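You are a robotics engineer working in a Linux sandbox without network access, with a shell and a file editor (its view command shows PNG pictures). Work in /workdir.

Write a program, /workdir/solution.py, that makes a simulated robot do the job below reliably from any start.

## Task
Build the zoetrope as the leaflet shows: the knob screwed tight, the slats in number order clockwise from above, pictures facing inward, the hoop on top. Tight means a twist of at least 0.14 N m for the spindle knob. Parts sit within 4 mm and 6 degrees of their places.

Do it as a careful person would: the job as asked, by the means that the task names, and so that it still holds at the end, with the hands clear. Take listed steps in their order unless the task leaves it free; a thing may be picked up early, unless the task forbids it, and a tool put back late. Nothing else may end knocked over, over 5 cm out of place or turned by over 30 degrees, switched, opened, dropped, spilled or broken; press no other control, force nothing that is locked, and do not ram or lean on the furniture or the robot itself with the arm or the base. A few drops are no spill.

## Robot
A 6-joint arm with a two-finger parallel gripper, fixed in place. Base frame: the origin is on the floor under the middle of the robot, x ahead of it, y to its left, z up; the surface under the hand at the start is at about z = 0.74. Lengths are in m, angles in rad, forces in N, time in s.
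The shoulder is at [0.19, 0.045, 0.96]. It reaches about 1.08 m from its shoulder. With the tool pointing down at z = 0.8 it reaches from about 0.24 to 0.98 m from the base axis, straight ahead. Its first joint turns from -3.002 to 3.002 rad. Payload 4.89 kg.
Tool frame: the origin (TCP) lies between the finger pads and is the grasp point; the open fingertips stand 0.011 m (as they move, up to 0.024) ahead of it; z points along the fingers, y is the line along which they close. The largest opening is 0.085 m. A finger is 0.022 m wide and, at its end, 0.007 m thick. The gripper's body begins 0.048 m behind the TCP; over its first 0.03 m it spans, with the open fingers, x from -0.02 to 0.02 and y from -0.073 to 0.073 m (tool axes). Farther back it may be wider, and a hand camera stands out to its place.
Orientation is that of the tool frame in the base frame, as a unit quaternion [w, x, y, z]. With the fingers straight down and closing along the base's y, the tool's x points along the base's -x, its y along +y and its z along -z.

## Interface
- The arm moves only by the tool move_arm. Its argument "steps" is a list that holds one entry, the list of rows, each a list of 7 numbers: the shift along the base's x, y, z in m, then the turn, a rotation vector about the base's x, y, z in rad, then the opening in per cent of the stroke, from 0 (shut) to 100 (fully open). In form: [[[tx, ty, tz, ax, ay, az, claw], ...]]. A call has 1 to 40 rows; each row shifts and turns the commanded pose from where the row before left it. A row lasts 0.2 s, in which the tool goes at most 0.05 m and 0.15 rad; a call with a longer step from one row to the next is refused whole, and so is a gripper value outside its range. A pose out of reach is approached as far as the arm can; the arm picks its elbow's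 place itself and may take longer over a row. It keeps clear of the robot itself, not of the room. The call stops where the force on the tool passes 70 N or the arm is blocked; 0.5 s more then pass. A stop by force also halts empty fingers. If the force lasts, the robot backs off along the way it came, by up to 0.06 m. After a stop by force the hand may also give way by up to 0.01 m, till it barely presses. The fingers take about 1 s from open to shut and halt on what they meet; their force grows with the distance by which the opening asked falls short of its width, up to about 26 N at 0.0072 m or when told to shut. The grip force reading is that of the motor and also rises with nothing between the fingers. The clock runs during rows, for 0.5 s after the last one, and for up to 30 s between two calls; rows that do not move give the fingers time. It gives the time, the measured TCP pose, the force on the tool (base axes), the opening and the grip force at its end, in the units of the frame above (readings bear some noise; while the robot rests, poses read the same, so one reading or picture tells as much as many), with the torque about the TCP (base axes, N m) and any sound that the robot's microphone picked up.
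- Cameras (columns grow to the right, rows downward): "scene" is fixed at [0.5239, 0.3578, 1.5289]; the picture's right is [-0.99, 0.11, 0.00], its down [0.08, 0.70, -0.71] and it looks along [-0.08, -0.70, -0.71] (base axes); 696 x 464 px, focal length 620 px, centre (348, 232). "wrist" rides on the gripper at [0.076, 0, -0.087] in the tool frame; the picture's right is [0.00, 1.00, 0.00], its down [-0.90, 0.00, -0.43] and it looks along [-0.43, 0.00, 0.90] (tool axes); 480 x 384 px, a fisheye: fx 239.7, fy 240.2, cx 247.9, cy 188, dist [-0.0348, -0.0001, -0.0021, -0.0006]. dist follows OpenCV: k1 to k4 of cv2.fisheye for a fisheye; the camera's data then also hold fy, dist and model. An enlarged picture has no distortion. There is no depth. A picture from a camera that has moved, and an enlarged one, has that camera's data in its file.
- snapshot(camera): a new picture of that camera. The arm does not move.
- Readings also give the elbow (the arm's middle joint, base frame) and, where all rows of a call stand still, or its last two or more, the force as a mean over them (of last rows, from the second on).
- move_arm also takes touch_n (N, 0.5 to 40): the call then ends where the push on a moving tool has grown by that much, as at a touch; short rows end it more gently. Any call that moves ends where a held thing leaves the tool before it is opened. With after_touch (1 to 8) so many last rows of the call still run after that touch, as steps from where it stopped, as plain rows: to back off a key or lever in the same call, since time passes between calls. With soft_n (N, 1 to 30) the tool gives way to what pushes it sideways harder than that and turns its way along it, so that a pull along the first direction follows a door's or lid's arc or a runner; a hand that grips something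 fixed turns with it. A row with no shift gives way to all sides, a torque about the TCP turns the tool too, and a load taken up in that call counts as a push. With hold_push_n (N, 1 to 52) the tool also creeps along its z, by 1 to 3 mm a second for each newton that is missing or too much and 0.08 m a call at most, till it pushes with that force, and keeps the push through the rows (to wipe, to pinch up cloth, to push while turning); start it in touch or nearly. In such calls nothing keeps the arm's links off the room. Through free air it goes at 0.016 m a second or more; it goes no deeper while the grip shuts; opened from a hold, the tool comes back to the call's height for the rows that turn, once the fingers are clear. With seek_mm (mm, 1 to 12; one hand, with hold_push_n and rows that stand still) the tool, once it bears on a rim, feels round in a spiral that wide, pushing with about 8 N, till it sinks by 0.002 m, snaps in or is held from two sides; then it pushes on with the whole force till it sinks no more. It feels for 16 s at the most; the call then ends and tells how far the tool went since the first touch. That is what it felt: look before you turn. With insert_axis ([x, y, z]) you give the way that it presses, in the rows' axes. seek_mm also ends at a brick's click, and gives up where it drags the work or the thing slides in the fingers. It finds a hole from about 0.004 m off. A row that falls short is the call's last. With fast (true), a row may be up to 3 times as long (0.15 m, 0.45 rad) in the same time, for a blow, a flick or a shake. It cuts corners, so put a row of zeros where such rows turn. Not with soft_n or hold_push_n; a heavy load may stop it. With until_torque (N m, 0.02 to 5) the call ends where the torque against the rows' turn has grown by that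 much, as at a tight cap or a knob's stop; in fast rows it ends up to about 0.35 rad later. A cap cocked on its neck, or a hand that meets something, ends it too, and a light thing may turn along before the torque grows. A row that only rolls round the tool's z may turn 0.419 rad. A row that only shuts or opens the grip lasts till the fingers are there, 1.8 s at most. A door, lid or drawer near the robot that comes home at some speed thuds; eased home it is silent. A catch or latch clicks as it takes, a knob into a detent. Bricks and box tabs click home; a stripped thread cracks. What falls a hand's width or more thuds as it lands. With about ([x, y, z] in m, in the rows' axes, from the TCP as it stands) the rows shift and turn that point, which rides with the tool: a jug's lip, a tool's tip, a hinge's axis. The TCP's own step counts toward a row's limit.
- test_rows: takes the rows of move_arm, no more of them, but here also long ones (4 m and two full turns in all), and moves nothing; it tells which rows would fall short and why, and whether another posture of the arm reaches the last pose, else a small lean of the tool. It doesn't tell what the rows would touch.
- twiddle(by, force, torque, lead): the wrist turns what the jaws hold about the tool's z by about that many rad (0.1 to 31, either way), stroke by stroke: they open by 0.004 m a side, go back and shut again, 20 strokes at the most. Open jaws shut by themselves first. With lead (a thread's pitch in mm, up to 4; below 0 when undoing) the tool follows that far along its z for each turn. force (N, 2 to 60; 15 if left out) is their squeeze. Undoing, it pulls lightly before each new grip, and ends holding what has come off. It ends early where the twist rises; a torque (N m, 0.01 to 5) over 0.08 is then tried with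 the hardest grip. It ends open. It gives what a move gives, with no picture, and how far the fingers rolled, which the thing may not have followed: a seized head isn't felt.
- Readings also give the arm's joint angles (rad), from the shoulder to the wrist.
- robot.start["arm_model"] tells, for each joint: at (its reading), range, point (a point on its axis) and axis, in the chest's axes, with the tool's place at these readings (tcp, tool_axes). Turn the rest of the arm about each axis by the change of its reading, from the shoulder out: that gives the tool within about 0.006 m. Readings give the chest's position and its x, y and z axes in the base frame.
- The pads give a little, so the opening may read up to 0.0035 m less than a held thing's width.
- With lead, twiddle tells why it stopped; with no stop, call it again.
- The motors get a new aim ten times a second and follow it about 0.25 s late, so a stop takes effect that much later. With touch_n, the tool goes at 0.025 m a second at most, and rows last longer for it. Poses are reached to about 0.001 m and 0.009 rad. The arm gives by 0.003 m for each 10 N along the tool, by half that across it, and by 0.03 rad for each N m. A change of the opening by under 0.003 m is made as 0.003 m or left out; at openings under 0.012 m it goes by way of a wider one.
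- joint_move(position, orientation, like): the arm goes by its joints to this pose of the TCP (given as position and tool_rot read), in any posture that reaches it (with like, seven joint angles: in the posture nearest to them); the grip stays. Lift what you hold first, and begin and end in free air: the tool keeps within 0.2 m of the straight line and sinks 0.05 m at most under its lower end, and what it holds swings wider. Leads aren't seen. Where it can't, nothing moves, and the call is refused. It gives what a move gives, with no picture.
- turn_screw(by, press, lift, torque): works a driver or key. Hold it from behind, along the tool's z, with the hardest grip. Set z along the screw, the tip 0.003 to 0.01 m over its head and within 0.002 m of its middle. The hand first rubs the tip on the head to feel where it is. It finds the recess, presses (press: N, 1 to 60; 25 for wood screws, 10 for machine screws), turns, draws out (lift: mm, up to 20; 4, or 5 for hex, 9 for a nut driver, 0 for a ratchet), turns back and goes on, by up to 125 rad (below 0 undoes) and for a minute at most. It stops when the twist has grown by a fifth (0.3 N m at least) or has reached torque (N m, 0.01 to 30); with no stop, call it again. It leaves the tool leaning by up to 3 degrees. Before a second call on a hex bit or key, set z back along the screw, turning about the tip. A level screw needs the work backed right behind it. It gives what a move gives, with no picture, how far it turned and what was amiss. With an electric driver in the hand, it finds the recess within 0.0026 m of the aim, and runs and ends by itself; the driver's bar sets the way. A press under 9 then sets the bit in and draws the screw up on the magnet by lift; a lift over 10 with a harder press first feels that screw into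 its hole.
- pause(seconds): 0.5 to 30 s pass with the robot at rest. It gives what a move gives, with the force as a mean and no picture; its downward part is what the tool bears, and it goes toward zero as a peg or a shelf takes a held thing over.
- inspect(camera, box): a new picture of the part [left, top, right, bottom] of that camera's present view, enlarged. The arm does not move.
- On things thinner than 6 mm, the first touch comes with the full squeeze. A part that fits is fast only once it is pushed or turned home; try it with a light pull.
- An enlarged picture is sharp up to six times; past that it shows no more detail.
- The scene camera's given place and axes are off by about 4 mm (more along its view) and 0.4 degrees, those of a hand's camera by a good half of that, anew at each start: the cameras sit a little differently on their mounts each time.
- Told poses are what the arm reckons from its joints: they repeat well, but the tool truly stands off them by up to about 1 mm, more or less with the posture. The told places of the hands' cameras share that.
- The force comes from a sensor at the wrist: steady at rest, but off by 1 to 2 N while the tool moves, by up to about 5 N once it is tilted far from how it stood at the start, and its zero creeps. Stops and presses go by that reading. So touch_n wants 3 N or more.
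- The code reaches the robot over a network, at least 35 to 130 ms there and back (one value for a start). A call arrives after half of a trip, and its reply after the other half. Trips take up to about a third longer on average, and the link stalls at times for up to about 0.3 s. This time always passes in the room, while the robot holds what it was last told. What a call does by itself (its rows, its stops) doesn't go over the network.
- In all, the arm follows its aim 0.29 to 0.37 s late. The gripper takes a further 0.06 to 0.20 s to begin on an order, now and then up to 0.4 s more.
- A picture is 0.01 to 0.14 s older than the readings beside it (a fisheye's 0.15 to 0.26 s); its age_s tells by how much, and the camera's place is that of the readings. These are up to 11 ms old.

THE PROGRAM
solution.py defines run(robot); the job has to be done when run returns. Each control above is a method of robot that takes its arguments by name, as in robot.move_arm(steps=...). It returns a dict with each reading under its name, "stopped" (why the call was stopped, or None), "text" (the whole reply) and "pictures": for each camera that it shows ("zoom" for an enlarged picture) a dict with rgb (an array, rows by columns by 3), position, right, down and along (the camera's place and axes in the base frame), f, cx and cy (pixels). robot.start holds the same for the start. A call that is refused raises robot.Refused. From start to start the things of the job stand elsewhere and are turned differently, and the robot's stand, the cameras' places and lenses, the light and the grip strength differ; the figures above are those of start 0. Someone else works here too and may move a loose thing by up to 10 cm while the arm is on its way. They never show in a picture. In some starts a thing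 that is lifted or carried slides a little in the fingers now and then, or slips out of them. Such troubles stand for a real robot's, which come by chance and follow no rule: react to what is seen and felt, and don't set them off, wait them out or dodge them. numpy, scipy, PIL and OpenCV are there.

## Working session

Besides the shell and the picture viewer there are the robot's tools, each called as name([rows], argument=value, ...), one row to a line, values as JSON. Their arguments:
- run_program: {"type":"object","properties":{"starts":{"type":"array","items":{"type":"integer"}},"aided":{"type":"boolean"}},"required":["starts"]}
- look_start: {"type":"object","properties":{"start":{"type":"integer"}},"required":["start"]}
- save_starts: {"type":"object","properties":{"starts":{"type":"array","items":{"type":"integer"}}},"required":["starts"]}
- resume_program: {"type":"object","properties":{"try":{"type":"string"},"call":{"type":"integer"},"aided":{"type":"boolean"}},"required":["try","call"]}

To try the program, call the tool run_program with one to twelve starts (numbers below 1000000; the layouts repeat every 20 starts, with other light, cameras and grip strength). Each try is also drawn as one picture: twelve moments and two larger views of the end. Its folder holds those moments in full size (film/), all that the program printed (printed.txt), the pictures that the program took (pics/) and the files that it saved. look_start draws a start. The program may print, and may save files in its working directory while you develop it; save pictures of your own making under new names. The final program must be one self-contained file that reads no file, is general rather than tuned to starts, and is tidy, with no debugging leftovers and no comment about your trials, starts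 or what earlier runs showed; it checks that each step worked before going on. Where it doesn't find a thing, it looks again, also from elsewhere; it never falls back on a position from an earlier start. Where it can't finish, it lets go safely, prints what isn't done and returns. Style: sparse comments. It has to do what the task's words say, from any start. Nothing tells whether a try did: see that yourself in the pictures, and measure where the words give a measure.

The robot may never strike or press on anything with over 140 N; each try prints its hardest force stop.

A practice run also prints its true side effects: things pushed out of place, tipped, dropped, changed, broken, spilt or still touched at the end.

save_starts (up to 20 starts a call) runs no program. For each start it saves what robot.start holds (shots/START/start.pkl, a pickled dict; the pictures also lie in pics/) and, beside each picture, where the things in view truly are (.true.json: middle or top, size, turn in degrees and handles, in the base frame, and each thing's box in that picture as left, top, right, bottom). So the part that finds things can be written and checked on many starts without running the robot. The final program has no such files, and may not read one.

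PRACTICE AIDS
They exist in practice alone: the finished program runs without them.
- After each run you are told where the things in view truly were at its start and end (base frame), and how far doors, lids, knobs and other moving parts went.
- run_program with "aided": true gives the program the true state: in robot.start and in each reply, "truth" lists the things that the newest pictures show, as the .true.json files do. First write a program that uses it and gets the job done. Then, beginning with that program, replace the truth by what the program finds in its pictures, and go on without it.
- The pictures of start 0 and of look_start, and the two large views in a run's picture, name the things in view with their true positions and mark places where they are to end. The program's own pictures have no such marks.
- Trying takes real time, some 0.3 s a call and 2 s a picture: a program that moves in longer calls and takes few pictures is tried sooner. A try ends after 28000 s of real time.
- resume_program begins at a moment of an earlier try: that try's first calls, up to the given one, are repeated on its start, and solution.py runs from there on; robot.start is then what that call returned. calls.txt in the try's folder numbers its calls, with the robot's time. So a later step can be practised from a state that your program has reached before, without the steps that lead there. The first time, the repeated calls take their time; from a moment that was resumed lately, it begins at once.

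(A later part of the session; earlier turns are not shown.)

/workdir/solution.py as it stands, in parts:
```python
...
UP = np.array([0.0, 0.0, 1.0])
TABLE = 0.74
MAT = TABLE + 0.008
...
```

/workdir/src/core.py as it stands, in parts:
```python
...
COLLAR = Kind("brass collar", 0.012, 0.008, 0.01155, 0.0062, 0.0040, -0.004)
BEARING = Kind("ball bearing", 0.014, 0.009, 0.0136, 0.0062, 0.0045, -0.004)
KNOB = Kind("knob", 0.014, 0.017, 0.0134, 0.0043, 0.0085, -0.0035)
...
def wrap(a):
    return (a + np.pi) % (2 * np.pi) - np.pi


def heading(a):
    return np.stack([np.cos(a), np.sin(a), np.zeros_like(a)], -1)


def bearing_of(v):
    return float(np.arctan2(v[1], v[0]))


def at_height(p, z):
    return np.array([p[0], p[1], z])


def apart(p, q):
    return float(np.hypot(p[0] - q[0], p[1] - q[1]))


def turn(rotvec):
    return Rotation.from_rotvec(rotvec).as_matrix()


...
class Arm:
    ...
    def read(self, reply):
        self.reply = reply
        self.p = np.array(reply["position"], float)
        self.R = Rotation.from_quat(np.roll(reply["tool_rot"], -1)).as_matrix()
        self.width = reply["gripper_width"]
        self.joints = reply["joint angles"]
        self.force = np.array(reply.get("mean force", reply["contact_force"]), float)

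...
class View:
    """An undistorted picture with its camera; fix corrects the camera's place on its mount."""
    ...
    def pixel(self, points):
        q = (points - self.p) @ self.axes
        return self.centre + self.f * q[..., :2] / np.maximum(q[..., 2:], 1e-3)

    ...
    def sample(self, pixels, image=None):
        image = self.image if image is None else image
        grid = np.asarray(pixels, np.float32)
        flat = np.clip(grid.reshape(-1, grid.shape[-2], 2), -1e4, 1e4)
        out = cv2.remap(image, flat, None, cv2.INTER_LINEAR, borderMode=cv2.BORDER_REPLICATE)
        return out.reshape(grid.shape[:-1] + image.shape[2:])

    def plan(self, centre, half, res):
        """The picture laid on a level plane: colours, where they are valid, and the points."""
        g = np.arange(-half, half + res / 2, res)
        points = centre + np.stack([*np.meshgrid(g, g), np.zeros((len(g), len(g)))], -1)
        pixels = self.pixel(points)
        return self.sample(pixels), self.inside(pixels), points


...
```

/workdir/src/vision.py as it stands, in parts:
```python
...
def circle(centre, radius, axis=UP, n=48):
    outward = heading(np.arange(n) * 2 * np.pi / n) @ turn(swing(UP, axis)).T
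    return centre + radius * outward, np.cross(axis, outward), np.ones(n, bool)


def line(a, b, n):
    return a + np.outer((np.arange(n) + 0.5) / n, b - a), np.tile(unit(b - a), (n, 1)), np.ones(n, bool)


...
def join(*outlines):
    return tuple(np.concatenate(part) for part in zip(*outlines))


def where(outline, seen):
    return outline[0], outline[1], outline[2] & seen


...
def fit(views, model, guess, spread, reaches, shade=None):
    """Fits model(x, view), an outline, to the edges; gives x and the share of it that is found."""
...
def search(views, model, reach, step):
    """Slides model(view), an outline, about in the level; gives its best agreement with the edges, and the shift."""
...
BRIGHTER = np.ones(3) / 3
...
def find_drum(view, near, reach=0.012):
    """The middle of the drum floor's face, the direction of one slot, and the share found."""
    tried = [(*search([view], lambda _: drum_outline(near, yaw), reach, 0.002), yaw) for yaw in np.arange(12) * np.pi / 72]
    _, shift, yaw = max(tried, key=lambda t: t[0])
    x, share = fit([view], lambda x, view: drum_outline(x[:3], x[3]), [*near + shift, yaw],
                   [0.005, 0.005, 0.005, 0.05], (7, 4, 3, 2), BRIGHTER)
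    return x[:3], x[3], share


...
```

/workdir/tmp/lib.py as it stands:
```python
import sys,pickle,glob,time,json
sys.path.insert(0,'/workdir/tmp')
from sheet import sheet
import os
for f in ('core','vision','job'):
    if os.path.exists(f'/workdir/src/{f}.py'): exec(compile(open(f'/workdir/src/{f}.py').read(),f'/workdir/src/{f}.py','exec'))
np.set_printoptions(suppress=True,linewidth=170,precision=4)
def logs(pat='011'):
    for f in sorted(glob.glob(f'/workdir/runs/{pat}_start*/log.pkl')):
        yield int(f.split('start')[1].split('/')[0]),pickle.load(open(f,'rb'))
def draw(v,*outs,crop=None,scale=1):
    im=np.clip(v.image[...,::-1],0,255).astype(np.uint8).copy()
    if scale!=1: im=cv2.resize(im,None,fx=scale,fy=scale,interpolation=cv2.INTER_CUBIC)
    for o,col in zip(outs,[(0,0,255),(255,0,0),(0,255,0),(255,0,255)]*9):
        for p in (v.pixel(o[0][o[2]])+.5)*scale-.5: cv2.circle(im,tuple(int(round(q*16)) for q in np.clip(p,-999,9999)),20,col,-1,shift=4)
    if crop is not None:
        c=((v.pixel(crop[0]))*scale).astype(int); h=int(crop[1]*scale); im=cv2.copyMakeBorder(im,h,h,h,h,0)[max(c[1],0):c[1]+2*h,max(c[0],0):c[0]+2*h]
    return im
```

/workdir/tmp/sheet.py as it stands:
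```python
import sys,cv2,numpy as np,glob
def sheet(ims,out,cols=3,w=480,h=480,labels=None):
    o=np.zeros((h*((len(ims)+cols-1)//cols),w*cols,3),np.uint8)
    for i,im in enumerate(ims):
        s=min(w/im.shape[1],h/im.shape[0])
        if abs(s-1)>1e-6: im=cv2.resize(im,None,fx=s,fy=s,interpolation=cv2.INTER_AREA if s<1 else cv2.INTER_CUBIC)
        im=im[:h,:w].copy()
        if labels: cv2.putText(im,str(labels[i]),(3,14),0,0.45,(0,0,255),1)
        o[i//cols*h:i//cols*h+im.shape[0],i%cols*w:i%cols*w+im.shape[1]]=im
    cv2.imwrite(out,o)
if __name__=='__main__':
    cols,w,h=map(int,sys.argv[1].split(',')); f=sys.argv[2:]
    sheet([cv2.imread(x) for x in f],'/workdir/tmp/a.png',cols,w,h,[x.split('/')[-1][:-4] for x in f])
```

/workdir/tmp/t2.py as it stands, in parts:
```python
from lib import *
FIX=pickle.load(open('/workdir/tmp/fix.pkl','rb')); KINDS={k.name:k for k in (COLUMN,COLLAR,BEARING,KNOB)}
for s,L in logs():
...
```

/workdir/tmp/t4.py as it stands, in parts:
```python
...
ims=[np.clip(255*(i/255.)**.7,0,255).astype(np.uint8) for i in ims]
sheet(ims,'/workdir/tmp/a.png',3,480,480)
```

```bash
cd /workdir && cat >> src/vision.py <<'E'


def disc(outer, inner=0.0):
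    g = np.arange(-int(outer), int(outer) + 1)
    r = np.hypot(*np.meshgrid(g, g))
    kernel = ((r <= outer) & (r >= inner)).astype(np.float32)
    return kernel / kernel.sum()


def tones(colours):
    """Logarithms of brightness, of red over green and of green over blue."""
    red, green, blue = np.moveaxis(np.log(np.asarray(colours, np.float32) + 15), -1, 0)
    return np.stack([(red + green + blue) / 3, red - green, green - blue], -1)


def oddness(view, centre, half, res):
    """A plan of how far each place differs from the ground round it, from 0 to 1, and in what way."""
    colours, valid, points = view.plan(centre, half, res)
    ground = cv2.medianBlur(colours.astype(np.uint8), 2 * round(0.035 / res) + 1)
    change = tones(colours) - tones(ground)
    odd = np.clip(np.linalg.norm(change * [1, 2, 2], axis=-1) / 0.2 - 0.75, 0, 1) * valid
    return odd, change, tones(ground), valid, points


def spots(view, centre):
    """Small things that lie free: their place, how much they stand out, their size and their tones."""
    res = 0.002
    odd, change, ground, valid, points = oddness(view, at_height(centre, 0.755), 0.4, res)
    score = cv2.filter2D(odd, -1, disc(0.013 / res)) - cv2.filter2D(odd, -1, disc(0.03 / res, 0.022 / res))
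    score = cv2.GaussianBlur(score, (0, 0), 1.5)
    peaks = (score == cv2.dilate(score, np.ones((17, 17)))) & (score > 0.3) & (cv2.erode(valid * 1.0, np.ones((13, 13))) > 0)
    found = []
    for i in zip(*np.nonzero(peaks)):
        distance = np.linalg.norm(points - points[i], axis=-1)
        own = (distance < 0.013) & (odd > 0.5)
        size = res * np.sqrt(odd[distance < 0.021].sum() / np.pi)
        found.append((points[i], score[i], size, np.median(change[own], 0), ground[i]))
    return found
E
cat > tmp/t5.py <<'E'
from lib import *
FIX=pickle.load(open('/workdir/tmp/fix.pkl','rb'))
ims=[];R={}
for s,L in logs():
    if s not in FIX: continue
    for c in L['pics']:
        if c['tag']!='survey': continue
        v=View(c,FIX[s]); t=time.time(); F=spots(v,c['at']); dt=time.time()-t
        im=draw(v)
        for p,sc,size,ch,g in F:
            names=[t['name'] for t in L['truth'] if apart(t['centre'],p)<0.018]+(['knob'] if apart(L['K'],p)<0.018 else [])
            name=names[0] if names else 'on drum' if apart(L['D'],p)<0.09 else 'base' if apart(L['B'],p)<.1 else '?'
            R.setdefault(name,[]).append([s,sc,size*1e3,*ch,*(ch+g),*g])
            q=tuple(v.pixel(p).astype(int)); cv2.circle(im,q,18,(0,0,255),1); cv2.putText(im,f'{sc:.2f}',q,0,0.5,(255,0,0),1)
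        ims.append(im)
print(dt)
np.set_printoptions(precision=2)
for k,o in R.items():
    if k in('on drum','base','picture slat','drum floor'): continue
    o=np.array(o); print(k,len(o)); print(o if k in('ball bearing','?') else np.array([o.min(0),np.median(o,0),o.max(0)]))
sheet(ims,'/workdir/tmp/a.png',5,360,360)
E
python3 tmp/t5.py
```

```text
0.08369183540344238
? 175
[[22.    0.38 13.91 ...  4.83  0.07  0.1 ]
 [22.    0.45 19.41 ...  4.91  0.04  0.14]
 [22.    0.52 18.5  ...  5.04 -0.07  0.12]
 ...
 [39.    0.43  9.62 ...  5.34 -0.09  0.01]
 [39.    0.58 17.34 ...  5.34 -0.09  0.08]
 [39.    0.64 18.41 ...  5.28 -0.09  0.12]]
ball bearing 10
[[22.    0.81 14.72  0.17  0.14  0.    5.49  0.01 -0.    5.31 -0.13 -0.  ]
 [24.    0.54 12.71 -0.57  0.02 -0.    4.49 -0.09 -0.06  5.06 -0.11 -0.06]
 [26.    0.6  13.05 -0.56  0.03  0.01  4.7   0.   -0.06  5.26 -0.03 -0.07]
 [29.    0.85 15.1   0.11  0.13 -0.03  5.35 -0.02 -0.01  5.24 -0.15  0.03]
 [30.    0.82 14.88 -0.19  0.11 -0.03  5.06 -0.02  0.    5.25 -0.13  0.04]
 [31.    0.74 14.22 -0.14  0.1  -0.02  5.2   0.01  0.04  5.34 -0.09  0.06]
 [33.    0.81 14.54  0.48  0.02  0.07  5.56 -0.   -0.    5.08 -0.03 -0.07]
 [34.    0.8  14.75 -0.03  0.13 -0.01  5.43 -0.01 -0.01  5.46 -0.15  0.  ]
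 [37.    0.6  13.19 -0.59  0.02  0.    4.58 -0.05 -0.11  5.17 -0.07 -0.11]
 [39.    0.74 14.26  0.35 -0.    0.07  5.54  0.   -0.    5.18  0.01 -0.07]]
knob 9
[[22.    0.76 15.97 -0.85  0.02 -0.06  4.24 -0.05 -0.08  5.03 -0.18 -0.08]
 [30.    0.89 17.37 -0.66  0.12 -0.05  4.66 -0.01 -0.05  5.22 -0.08 -0.01]
 [39.    0.96 17.75 -0.44  0.13  0.04  4.78  0.04  0.01  5.43 -0.03  0.06]]
brass collar 22
[[22.    0.71 13.65 -0.66  0.02  0.11  4.44 -0.01  0.02  5.05 -0.19 -0.11]
 [31.    0.87 14.21  0.07  0.09  0.22  5.26  0.03  0.19  5.19 -0.05 -0.06]
 [39.    0.9  16.36  0.23  0.32  0.73  5.47  0.21  0.77  5.42  0.02  0.1 ]]
wooden column 14
[[22.    0.7  18.65 -0.62  0.06  0.18  4.68  0.02  0.15  5.02 -0.16 -0.08]
 [30.5   0.76 20.49  0.13  0.23  0.23  5.32  0.13  0.26  5.23 -0.12  0.04]
 [39.    0.89 20.87  0.31  0.31  0.27  5.52  0.18  0.3   5.38 -0.03  0.08]]
```

View /workdir/tmp/a.png

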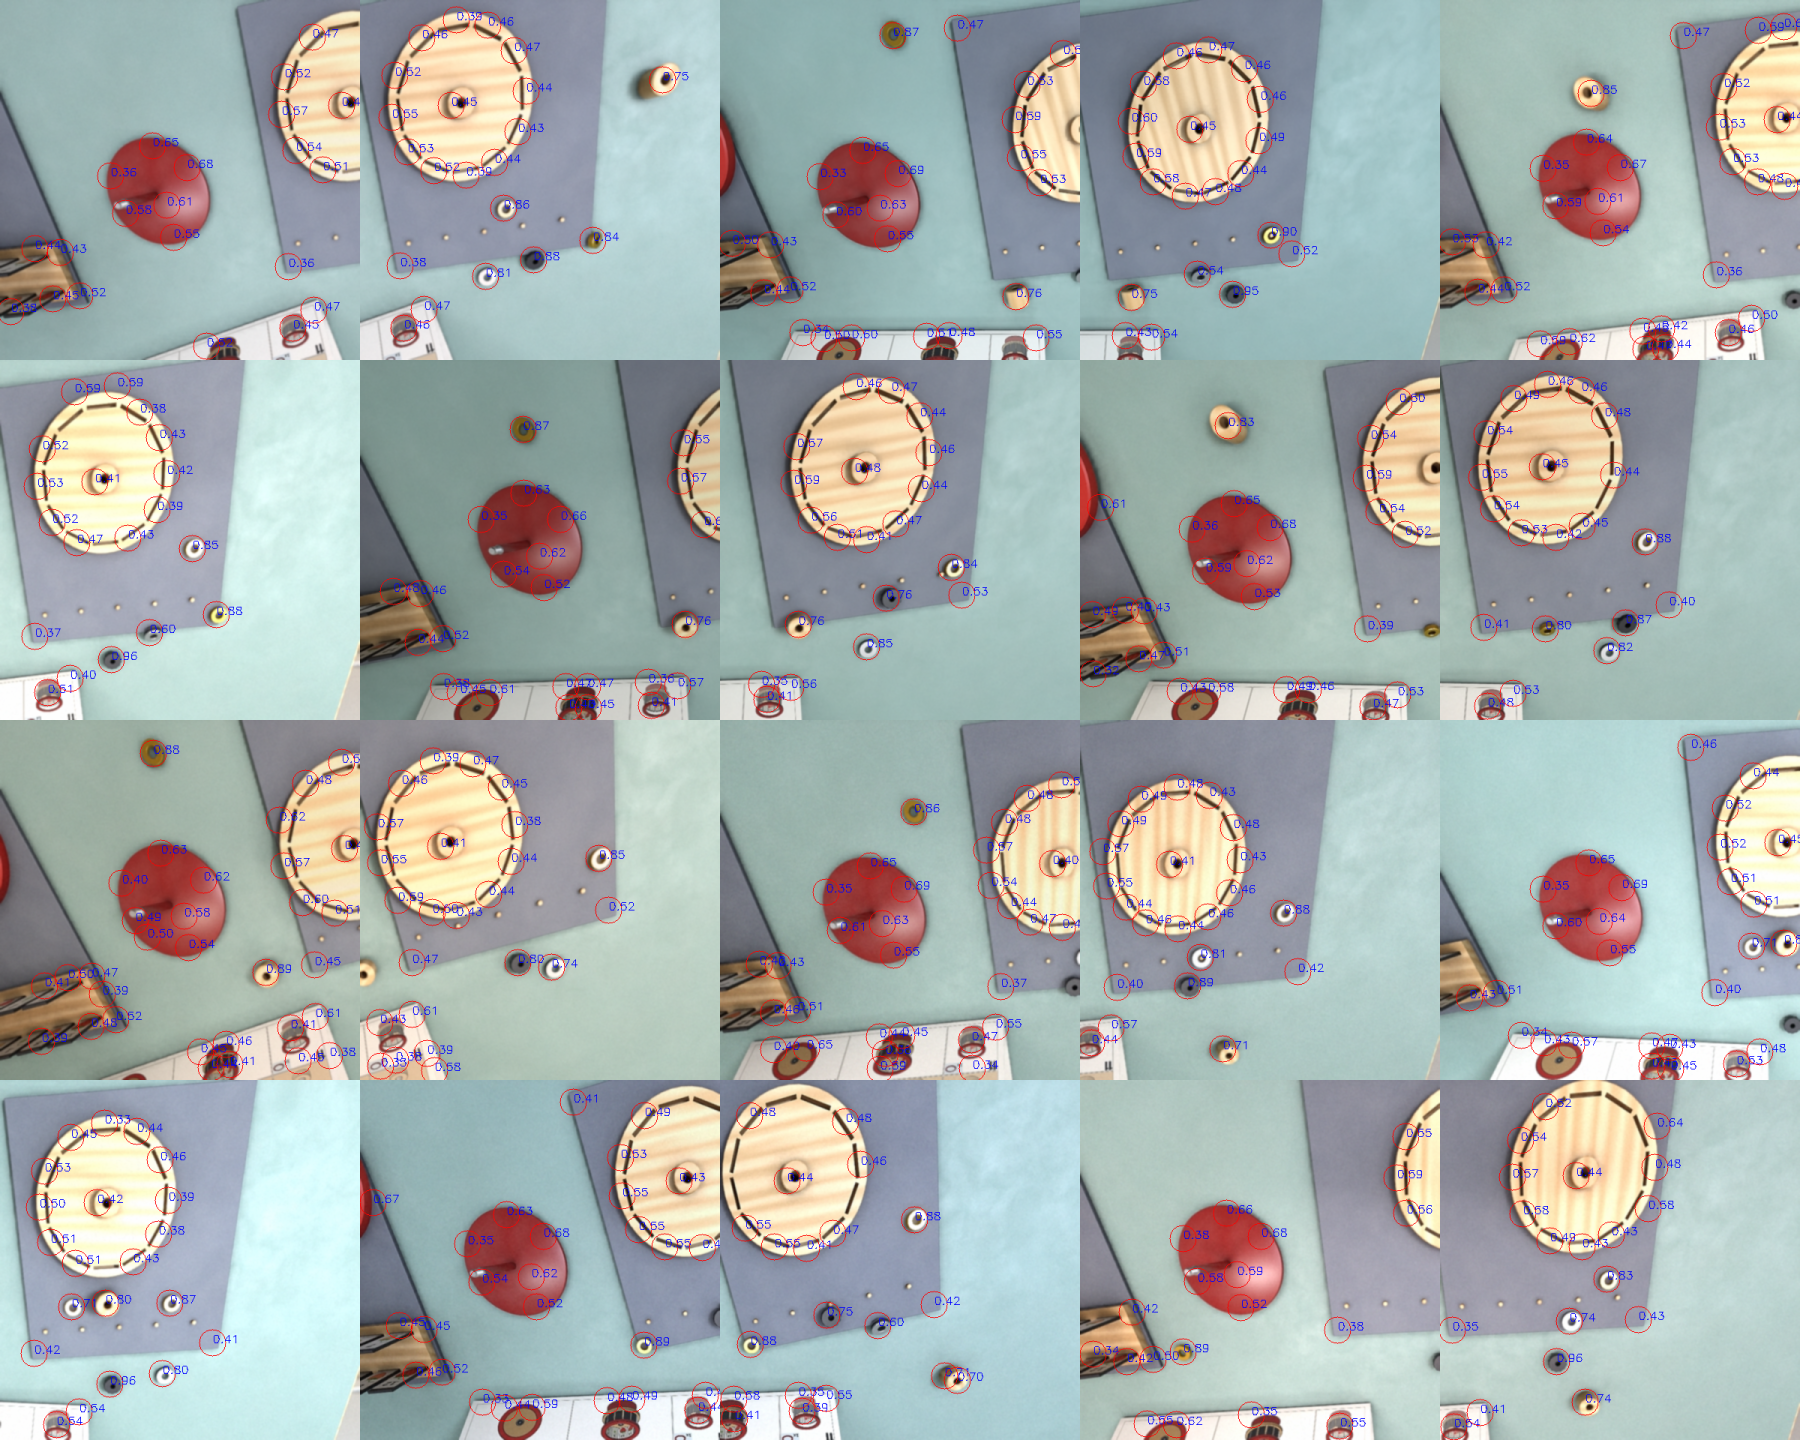

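```bash
cd /workdir && cat > tmp/t6.py <<'E'
from lib import *
FIX=pickle.load(open('/workdir/tmp/fix.pkl','rb'))
ims=[]
for s,L in logs():
    if s not in (22,24,31,34,37): continue
    V=[View(c,FIX[s]) for c in L['pics'] if c['tag'] in('survey','rackfar')]
    refs=[np.median(tones(v.sample(v.pixel(circle(at_height(c,z),r)[0]))),0) for v,c,z,r in ((V[0],L['B'],TABLE,0.095),(V[1],L['D'],MAT,0.105))]
    print(s,refs)
    for v in V:
        T=tones(cv2.GaussianBlur(v.image,(0,0),1.5))
        d=[np.linalg.norm((T-r)*[0.1,1,1],axis=-1) for r in refs]
        im=draw(v); ims.append(im.copy()) if v is V[2] else None
        im[d[0]<0.06]=(0,160,0); im[(d[1]<0.06)&(d[1]<d[0])]=(200,0,0); ims.append(im)
    sl=np.array([t['centre'] for t in L['truth'] if 'slat' in t['name']]); yaw=np.radians([t['yaw'] for t in L['truth'] if 'slat' in t['name']][0])
    q=(sl-sl[0])@turn(yaw*UP); print(q[np.lexsort((q[:,0],q[:,1].round(2)))][:,:2].T*1e3)
sheet(ims,'/workdir/tmp/a.png',4,320,320)
E
python3 tmp/t6.py
```

```text
22 [array([ 5.2563, -0.1339,  0.0023], dtype=float32), array([ 5.0775, -0.0326, -0.1046], dtype=float32)]
[[-90.0911 -44.8145  -0.2198  45.0568  89.6514 134.928  -44.5946   0.      45.2766  90.5532 135.1479]
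 [-54.0888 -53.9228 -54.4881 -54.3221 -54.8874 -54.7214   0.5653   0.       0.166    0.332   -0.2333]]
24 [array([ 5.2167, -0.173 ,  0.002 ], dtype=float32), array([ 4.9792, -0.0701, -0.1087], dtype=float32)]
[[-89.8026 -44.5477   0.7071  44.5477  89.8026 135.0574 -44.5477   0.      44.5477  89.8026 135.0574]
 [-54.4472 -54.4472 -54.4472 -54.4472 -54.4472 -54.4472   0.7071   0.       0.7071   0.7071   0.7071]]
31 [array([ 5.2198, -0.0889,  0.0704], dtype=float32), array([ 5.0924,  0.014 , -0.0395], dtype=float32)]
[[ -0.04    44.9706  89.9812 -90.0612 -45.0506 134.9744 -45.0106   0.      45.0106  90.0212 135.0318]
 [-55.0091 -55.2236 -55.4381 -54.5801 -54.7946 -54.6527   0.2145   0.      -0.2145  -0.429   -0.6435]]
34 [array([ 5.4109, -0.1506,  0.0098], dtype=float32), array([ 5.1913, -0.0476, -0.098 ], dtype=float32)]
[[-90.1291 -44.5222  -0.3189  45.288   89.4912 135.0981 -45.6069   0.      44.2032  89.8101 134.8014]
 [-55.1883 -55.0888 -54.817  -54.7174 -54.4456 -54.3461  -0.0995   0.       0.2719   0.3714   1.2589]]
37 [array([ 5.2593, -0.1629, -0.0123], dtype=float32), array([ 5.0736, -0.0515, -0.1234], dtype=float32)]
[[-44.8719 134.7628 -90.3243  -0.1855  45.2669  89.9532 -45.4524   0.      44.6864  90.1387 134.8251]
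 [-55.0319 -55.6415 -54.7497 -54.6714 -54.9537 -54.5932   0.2823   0.       0.3605   0.0782   0.4387]]
```

View /workdir/tmp/a.png

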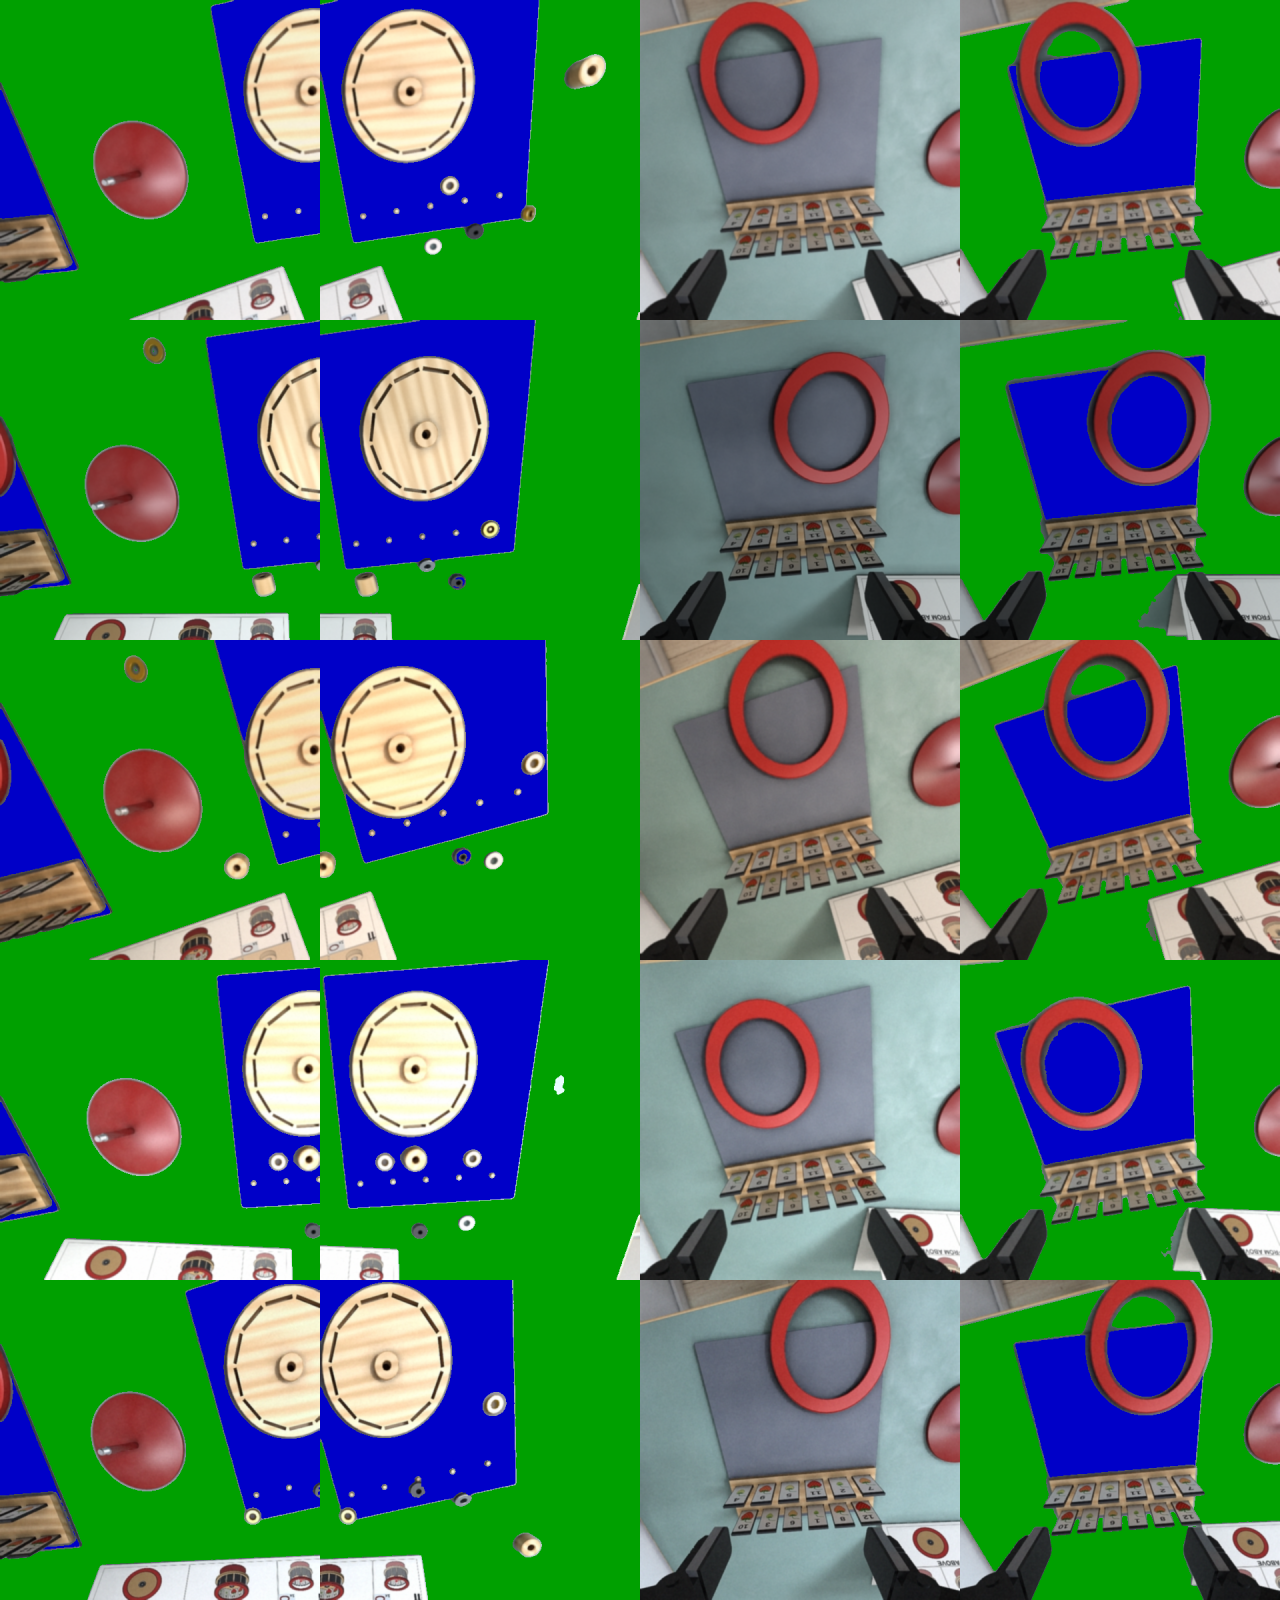

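```bash
cd /workdir && cat > tmp/t7.py <<'E'
from lib import *
FIX=pickle.load(open('/workdir/tmp/fix.pkl','rb'))
ims=[]
for s,L in logs():
    if s not in (22,31,34): continue
    v=[View(c,FIX[s]) for c in L['pics'] if c['tag']=='rack'][0]
    rows=[]
    for t in L['truth']:
        if 'slat' not in t['name']: continue
        yaw=np.radians(t['yaw']); e=heading(yaw); n=heading(yaw-np.pi/2); C=np.array(t['centre'])
        if n@(v.p-C)<0: n=-n; e=-e
        r=np.cross(UP,n)
        X,Z=np.meshgrid(np.arange(-.024,.024,.0003),np.arange(.056,-.05,-.0003))
        rows.append(v.sample(v.pixel(C+.002*n+X[...,None]*r+Z[...,None]*UP))[...,::-1])
    print(t,np.degrees(bearing_of(n)))
    ims.append(np.hstack(rows))
cv2.imwrite('/workdir/tmp/a.png',np.vstack(ims))
E
python3 tmp/t7.py
```

```text
{'name': 'picture slat', 'centre': [0.203, -0.686, 0.793], 'size': [0.034, 0.004, 0.09], 'yaw': -137.0, 'tilt': 2, 'foot_top_z': [0.748, 0.838]} 133.00000000000003
{'name': 'picture slat', 'centre': [0.735, -0.424, 0.793], 'size': [0.034, 0.004, 0.09], 'yaw': -91.0, 'tilt': 2, 'foot_top_z': [0.748, 0.838]} 179.00000000000003
{'name': 'picture slat', 'centre': [0.126, -0.698, 0.793], 'size': [0.034, 0.004, 0.09], 'yaw': -128.0, 'tilt': 2, 'foot_top_z': [0.748, 0.838]} 142.00000000000003[ WARN:0@0.389] global loadsave.cpp:1063 imwrite_ Unsupported depth image for selected encoder is fallbacked to CV_8U.
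```

View /workdir/tmp/a.png

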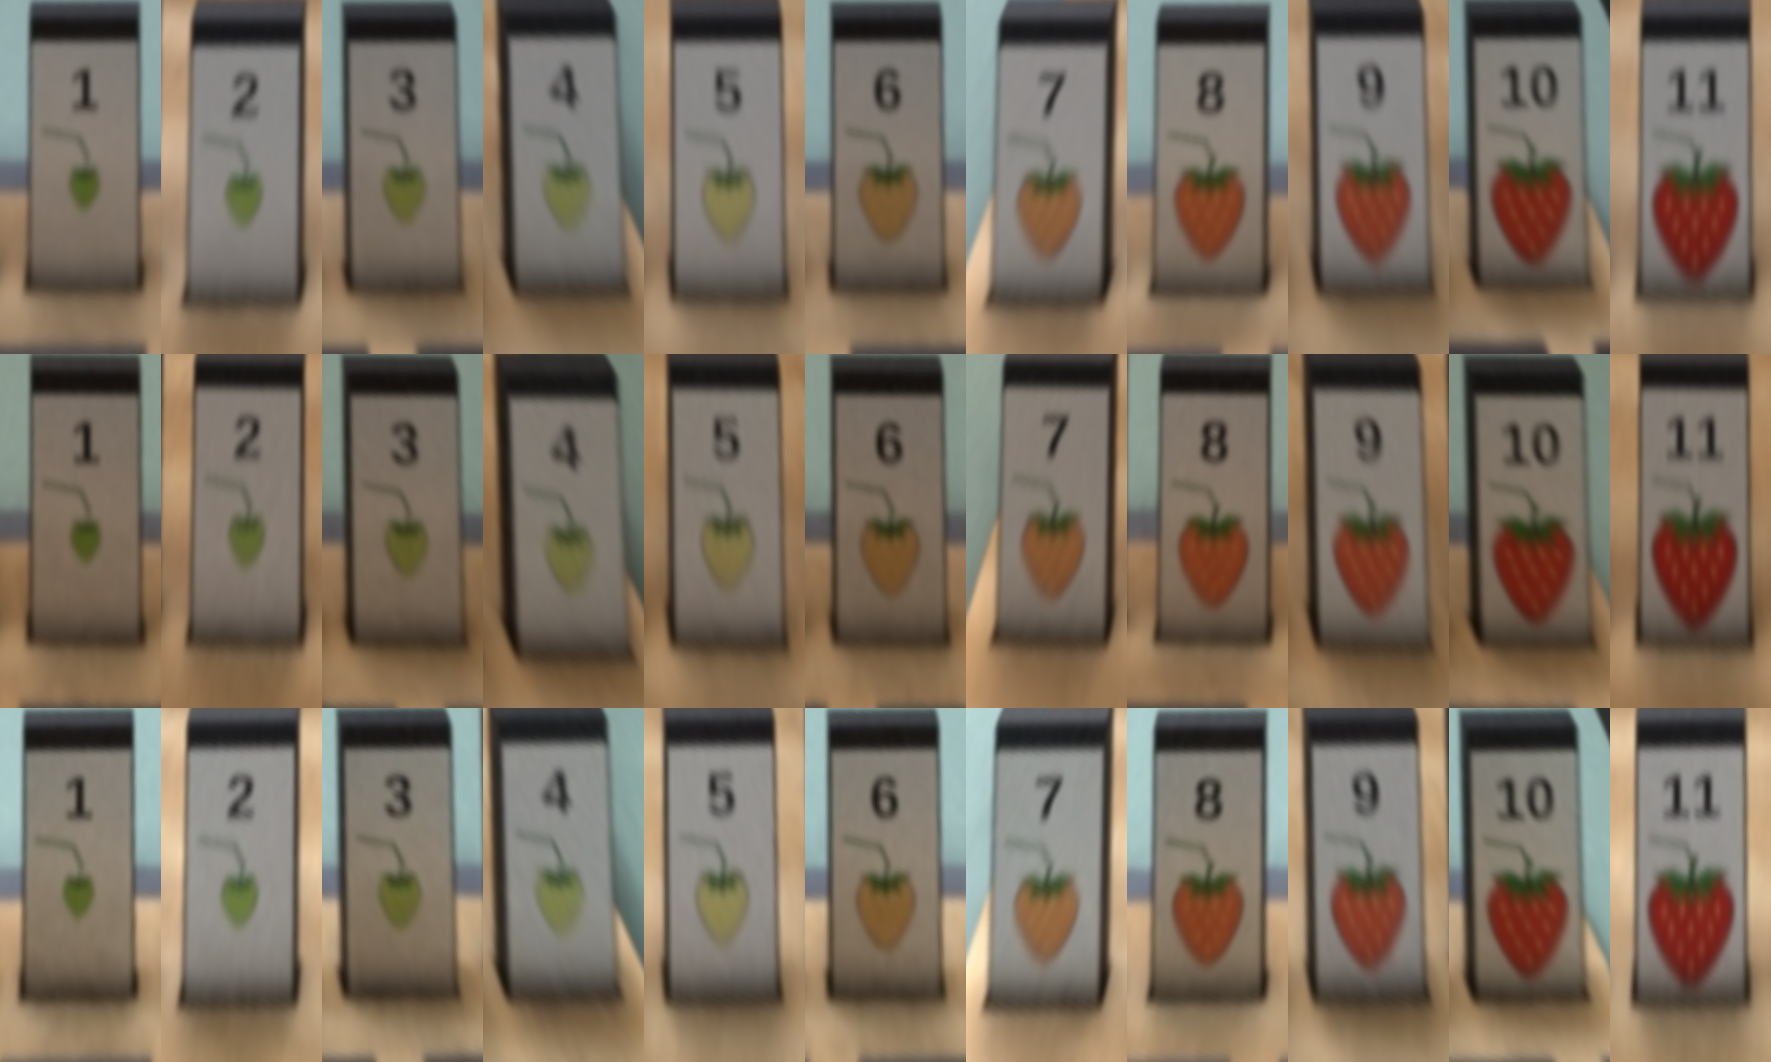

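```bash
cd /workdir && python3 - <<'E'
s=open('/workdir/src/vision.py').read()
a=s.index('def disc(')
s=s[:a]+'''def tones(colours):
    """Logarithms of brightness, of red over green and of green over blue."""
    red, green, blue = np.moveaxis(np.log(np.asarray(colours, np.float32) + 15), -1, 0)
    return np.stack([(red + green + blue) / 3, red - green, green - blue], -1)


def redness(tone):
    return tone[..., 1] - np.maximum(tone[..., 2], 0)


def woodness(tone):
    return np.minimum(tone[..., 1] + tone[..., 2], 2 * tone[..., 2])


def find_round(view, centre, half, shade, rims):
    """The likeliest place of a big round thing; rims pairs each radius with the shade's rise inward."""
    res, gap = 0.004, 0.009
    colours, valid, points = view.plan(at_height(centre, 0.757), half, res)
    field, score = np.where(valid, shade(tones(colours)), np.nan).astype(np.float32), 0
    for radius, rise in rims:
        for way in heading(np.arange(24) * np.pi / 12):
            inner, outer = (cv2.warpAffine(field, np.column_stack([np.eye(2), -way[:2] * r / res]), field.shape,
                                           borderValue=np.nan) for r in (radius - gap, radius + gap))
            score = score + np.nan_to_num(np.clip((inner - outer) / rise, -1, 1)) / (24 * len(rims))
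    score = cv2.GaussianBlur(score, (0, 0), 1.2)
    return float(score.max()), points[np.unravel_index(score.argmax(), score.shape)]


def disc(outer, inner=0.0):
    g = np.arange(-int(outer), int(outer) + 1)
    r = np.hypot(*np.meshgrid(g, g))
    kernel = ((r <= outer) & (r >= inner)).astype(np.float32)
    return kernel / kernel.sum()


class Plan:
    """What lies about on the table, seen from above; grounds are the tones of the table and the mats."""

    def __init__(self, view, grounds, centre, half, res=0.002):
        colours, self.valid, self.points = view.plan(centre, half, res)
        self.res, self.tone = res, tones(colours)
        self.lighter = self.tone[..., 0] - tones(cv2.medianBlur(colours.astype(np.uint8), 2 * round(0.035 / res) + 1))[..., 0]
        away = np.stack([np.linalg.norm((self.tone - g) * [0.08, 1, 1], axis=-1) for g in grounds])
        self.mat = (away[1] < away[0]) * 1.0
        self.odd = np.clip(np.maximum(away.min(0) / 0.04, np.abs(self.lighter) / 0.25) - 1, 0, 1).astype(np.float32) * self.valid
        self.table = grounds[0]

    def at(self, field, points):
        cells = np.round((points[..., :2] - self.points[0, 0, :2]) / self.res).astype(int)
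        inside = np.all((cells >= 0) & (cells < len(field)), -1)
        cells = np.clip(cells, 0, len(field) - 1)
        return field[cells[..., 1], cells[..., 0]] * inside

    def spots(self):
        """Small things that lie free: for each its place and how unlike each kind of ring it looks."""
        kernel = np.pad(disc(6), 9) - disc(15, 11)
        score = cv2.GaussianBlur(cv2.filter2D(self.odd, -1, kernel), (0, 0), 1.5)
        whole = cv2.erode(self.valid * 1.0, np.ones((17, 17))) > 0
        found = []
        for i in zip(*np.nonzero((score == cv2.dilate(score, np.ones((17, 17)))) & (score > 0.35) & whole)):
            distance = np.linalg.norm(self.points - self.points[i], axis=-1)
            own = (distance < 0.013) & (self.odd > 0.5)
            size = self.res * np.sqrt(self.odd[distance < 0.021].sum() / np.pi)
            looks = np.array([size, np.median(self.lighter[own]), *(np.median(self.tone[own], 0) - self.table)[1:]])
            doubt = (max(0.0, 0.7 - score[i]) / 0.1) ** 2
            found.append((self.points[i], {kind: doubt + (((looks - usual) / spread) ** 2).sum() for kind, (usual, spread) in LOOKS.items()},score[i],looks))
        return found


# Radius, lightness and two tones against the table's: what is usual and by how much it varies.
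LOOKS = {COLUMN: ([0.019, 0.0, 0.26, 0.24], [0.002, 0.5, 0.08, 0.08]),
         COLLAR: ([0.014, 0.0, 0.2, 0.4], [0.002, 0.5, 0.1, 0.18]),
         BEARING: ([0.014, 0.0, 0.12, -0.04], [0.002, 0.5, 0.06, 0.06]),
         KNOB: ([0.016, -0.7, 0.13, -0.06], [0.002, 0.2, 0.06, 0.06])}


def ground_tones(base_view, base, drum_view, drum):
    table = np.median(tones(base_view.sample(base_view.pixel(circle(base, 0.095)[0]))), 0)
    beside = tones(drum_view.sample(drum_view.pixel(np.vstack([circle(drum, r)[0] for r in (0.105, 0.125)]))))
    other = np.linalg.norm((beside - table)[:, 1:], axis=1) > 0.06
    return table, np.median(beside[other] if other.mean() > 0.15 else beside, 0)


def slat_axes(facing, lean=0.0):
    """Across a slat, out of its picture, and up."""
    across = heading(facing - np.pi / 2)
    return turn(across * lean) @ np.column_stack([across, heading(facing), UP])


def face_outline(foot, axes):
    """The border of a slat's picture."""
    corners = [foot + axes @ c for c in ([-0.016, 0.002, 0.03], [-0.016, 0.002, 0.082], [0.016, 0.002, 0.082], [0.016, 0.002, 0.03])]
    return join(line(corners[0], corners[1], 6), line(corners[1], corners[2], 8), line(corners[2], corners[3], 6))


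def rack_places(centre, facing):
    return [centre + slat_axes(facing) @ [0.045 * (i - 2.5), row, 0] for row in (0.0275, -0.0275) for i in range(6)]


def rough_rack(plan):
    """The middle of the rack and the way that it faces, toward the robot."""
    field = plan.odd * (redness(plan.tone) < 0.3) * np.clip((plan.table[0] + 0.1 - plan.tone[..., 0]) / 0.3, 0.3, 1)
    field = cv2.resize(field.astype(np.float32), None, fx=1 / 3, fy=1 / 3, interpolation=cv2.INTER_AREA)
    g = np.arange(-32, 33) * 3 * plan.res
    grid, best = np.stack([*np.meshgrid(g, g), np.zeros((65, 65))], -1), (-1,)
    for facing in np.arange(48) * np.pi / 48:
        x, y, _ = np.moveaxis(np.abs(grid @ slat_axes(facing)), -1, 0)
        inner, outer = (x < 0.135) & (y < 0.045), (x < 0.165) & (y < 0.085)
        rim = outer & ~inner
        score = cv2.filter2D(field, -1, inner / inner.sum() - rim / rim.sum(), borderType=cv2.BORDER_CONSTANT)
        row, column = np.unravel_index(score.argmax(), score.shape)
        if score.max() > best[0]:
            best = score.max(), plan.points[3 * row + 1, 3 * column + 1], facing
    score, centre, facing = best
    return score, at_height(centre, MAT), facing + np.pi * (heading(facing) @ centre > 0)


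def fit_slat(view, foot, facing, reach):
    """A slat that stands in the rack: its foot, its axes and the share found."""
    def model(x, _):
        return face_outline(foot + x[0] * heading(facing - np.pi / 2), slat_axes(facing, x[1]))

    fits = [fit([view], model, [0, lean], [0.001, 0.02], (reach, 3, 2), -BRIGHTER) for lean in (-0.03, 0.03)]
    x, share = max(fits, key=lambda f: f[1])
    return foot + x[0] * heading(facing - np.pi / 2), slat_axes(facing, x[1]), share


def find_rack(view, centre, facing, reach):
    """The rack's middle and the way that it faces, from the slats in it."""
    def outline(centre, facing):
        return join(*[face_outline(foot, slat_axes(facing)) for foot in rack_places(centre, facing)])

    tried = [(*search([view], lambda _: outline(centre, facing + d), reach, 0.003), facing + d) for d in np.arange(-7, 8) * 0.025]
    _, shift, facing = max(tried, key=lambda t: t[0])
    centre = centre + shift
    for reach in (6, 4):
        fits = [fit_slat(view, foot, facing, reach) for foot in rack_places(centre, facing)]
        good = np.array([share > 0.5 for _, _, share in fits])
        tops = np.array([foot + 0.082 * axes[:, 2] for foot, axes, _ in fits])
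    return centre, facing, fits
'''
open('/workdir/src/vision.py','w').write(s)
E
cat > tmp/t8.py <<'E'
from lib import *
FIX=pickle.load(open('/workdir/tmp/fix.pkl','rb'))
ims=[];R={}
for s,L in logs():
    if s not in FIX: continue
    P={t:[c for c in L['pics'] if c['tag']==t] for t in('survey','rackfar','rack')}
    S=[View(c,FIX[s]) for c in P['survey']]; G=ground_tones(S[0],at_height(L['B'],TABLE),S[1],at_height(L['D'],MAT))
    for v,c in zip(S,P['survey']):
        for p,cost,sc,looks in Plan(v,G,at_height(c['at'],.755),.4).spots():
            names=[t['name'] for t in L['truth'] if apart(t['centre'],p)<0.018]+(['knob'] if apart(L['K'],p)<0.018 else [])
            name=names[0] if names else 'on drum' if apart(L['D'],p)<0.09 else 'base' if apart(L['B'],p)<.1 else '?'
            R.setdefault(name,[]).append([sc,*(looks*[1e3,1,1,1]),*cost.values()])
    v=View(P['rackfar'][0],FIX[s]); t0=time.time()
    sc,c,f=rough_rack(Plan(v,G,at_height(P['rackfar'][0]['at'],0.79),0.36))
    sl=np.array([t['centre'] for t in L['truth'] if 'slat' in t['name']]); yaw=np.radians([t['yaw'] for t in L['truth'] if 'slat' in t['name']][0])
    q=sl@turn(yaw*UP); C=turn(yaw*UP)@((q.max(0)+q.min(0))/2); F=yaw-np.pi/2
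    v=View(P['rack'][0],FIX[s]); t1=time.time()
    c2,f2,fits=find_rack(v,c,f,0.03)
    print(s,round(sc,2),((c-C)@slat_axes(F))[:2]*1e3,round(wrap(f-F),3),'->',((c2-C)@slat_axes(F))[:2]*1e3,round(wrap(f2-F),3),np.array([f[2] for f in fits]).round(1),round(t1-t0,2),round(time.time()-t1,2))
    ims.append(draw(v,join(*[face_outline(a,b) for a,b,_ in fits])))
np.set_printoptions(precision=2)
for k,o in R.items():
    o=np.array(o); print(k,len(o)); print(np.array([o.min(0),np.median(o,0),o.max(0)]))
sheet([i[180:420] for i in ims[:6]],'/workdir/tmp/a.png',2,960,480)
E
python3 tmp/t8.py
```

```text
22 0.65 [-0.9831  8.2721] 0.035 -> [-0.5389 -4.4481] 0.01 [0.8 0.9 1.  1.  1.  1.  1.  1.  1.  1.  1.  1. ] 0.07 0.19
24 0.65 [ 0.2598 12.7618] 0.0 -> [ 0.2598 -4.2087] 0.0 [1.  1.  1.  1.  1.  0.9 1.  1.  1.  1.  1.  1. ] 0.07 0.19
26 0.65 [-1.4262 12.6612] 0.017 -> [-1.13   -4.3068] -0.008 [1. 1. 1. 1. 1. 1. 1. 1. 1. 1. 1. 1.] 0.07 0.19
29 0.63 [ 2.8974 11.6227] 0.013 -> [ 0.0018 -3.0952] 0.013 [0.9 1.  1.  1.  1.  1.  1.  1.  1.  1.  1.  1. ] 0.07 0.2
30 0.62 [ 1.5175 12.1281] -0.017 -> [ 1.2214 -4.8399] 0.008 [0.8 1.  1.  1.  0.9 0.8 1.  1.  1.  1.  1.  1. ] 0.06 0.2
31 0.67 [-1.8601  8.1261] 0.017 -> [-1.6507 -3.872 ] -0.008 [0.9 1.  1.  1.  1.  1.  1.  1.  1.  1.  1.  1. ] 0.07 0.2
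33 0.63 [ 0.154  12.5052] -0.017 -> [-0.1422 -4.4627] -0.017 [0.8 1.  1.  1.  1.  0.8 1.  1.  1.  1.  1.  1. ] 0.07 0.2
34 0.64 [1.7606 7.5797] 0.074 -> [ 0.2094 -5.0534] -0.001 [0.9 1.  1.  1.  1.  0.8 1.  1.  1.  1.  1.  1. ] 0.07 0.2
37 0.62 [0.8249 8.3835] 0.087 -> [ 1.9342 -4.296 ] -0.013 [1.  1.  1.  1.  0.8 0.7 1.  1.  1.  1.  1.  0.9] 0.06 0.19
39 0.63 [ 0.0025 12.6709] -0.017 -> [-0.2937 -4.2971] 0.008 [0.8 0.9 1.  1.  1.  1.  1.  1.  1.  1.  1.  1. ] 0.06 0.19
? 46
[[ 0.41  9.9  -0.39  0.07 -0.06  5.37  7.66  0.9   2.74]
 [ 0.45 18.68  0.09  0.14 -0.   14.72 14.54 13.11 27.4 ]
 [ 0.74 19.29  0.24  0.31  0.27 40.77 20.02 50.86 62.48]]
base 88
[[  0.37  18.94  -0.36   0.43  -0.06  26.45  28.05  43.34  50.67]
 [  0.37  19.14  -0.16   0.95  -0.    94.23  78.63 209.66 207.57]
 [  0.38  19.42   0.02   1.15   0.01 143.83 113.14 314.59 312.05]]
on drum 113
[[ 0.35 18.96 -0.35  0.12  0.06 11.7  18.84 21.88 26.1 ]
 [ 0.36 19.19  0.05  0.21  0.16 12.96 20.38 32.2  44.31]
 [ 0.37 19.52  0.11  0.29  0.22 19.15 22.94 44.91 56.61]]
ball bearing 10
[[ 0.8  13.92 -0.39  0.09 -0.05 14.38  5.96  0.36  4.12]
 [ 0.91 14.87  0.15  0.11 -0.03 19.79  7.34  0.83 18.28]
 [ 0.96 15.93  0.46  0.15 -0.   22.63  7.69  1.36 34.31]]
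knob 9
[[ 0.56 12.55 -0.85  0.12 -0.1  19.84  8.2   1.37  0.09]
 [ 0.95 16.04 -0.7   0.12 -0.07 21.   10.78  3.77  0.65]
 [ 0.97 16.86 -0.45  0.13 -0.06 35.97 12.99  5.57  5.41]]
brass collar 22
[[  0.85  13.29  -0.67   0.12   0.     5.07   0.28   1.27  20.9 ]
 [  0.92  14.99   0.15   0.17   0.16  13.69   4.82  12.42  30.08]
 [  0.96  16.23   0.24   0.31   0.74  43.34   6.   177.8  188.07]]
wooden column 13
[[ 0.72 19.03 -0.6   0.17  0.15  0.47  7.98 20.74 34.57]
 [ 0.82 20.39  0.13  0.25  0.23  1.22 12.   35.76 44.07]
 [ 0.91 20.8   0.31  0.32  0.28  3.3  13.56 46.39 61.42]]
```

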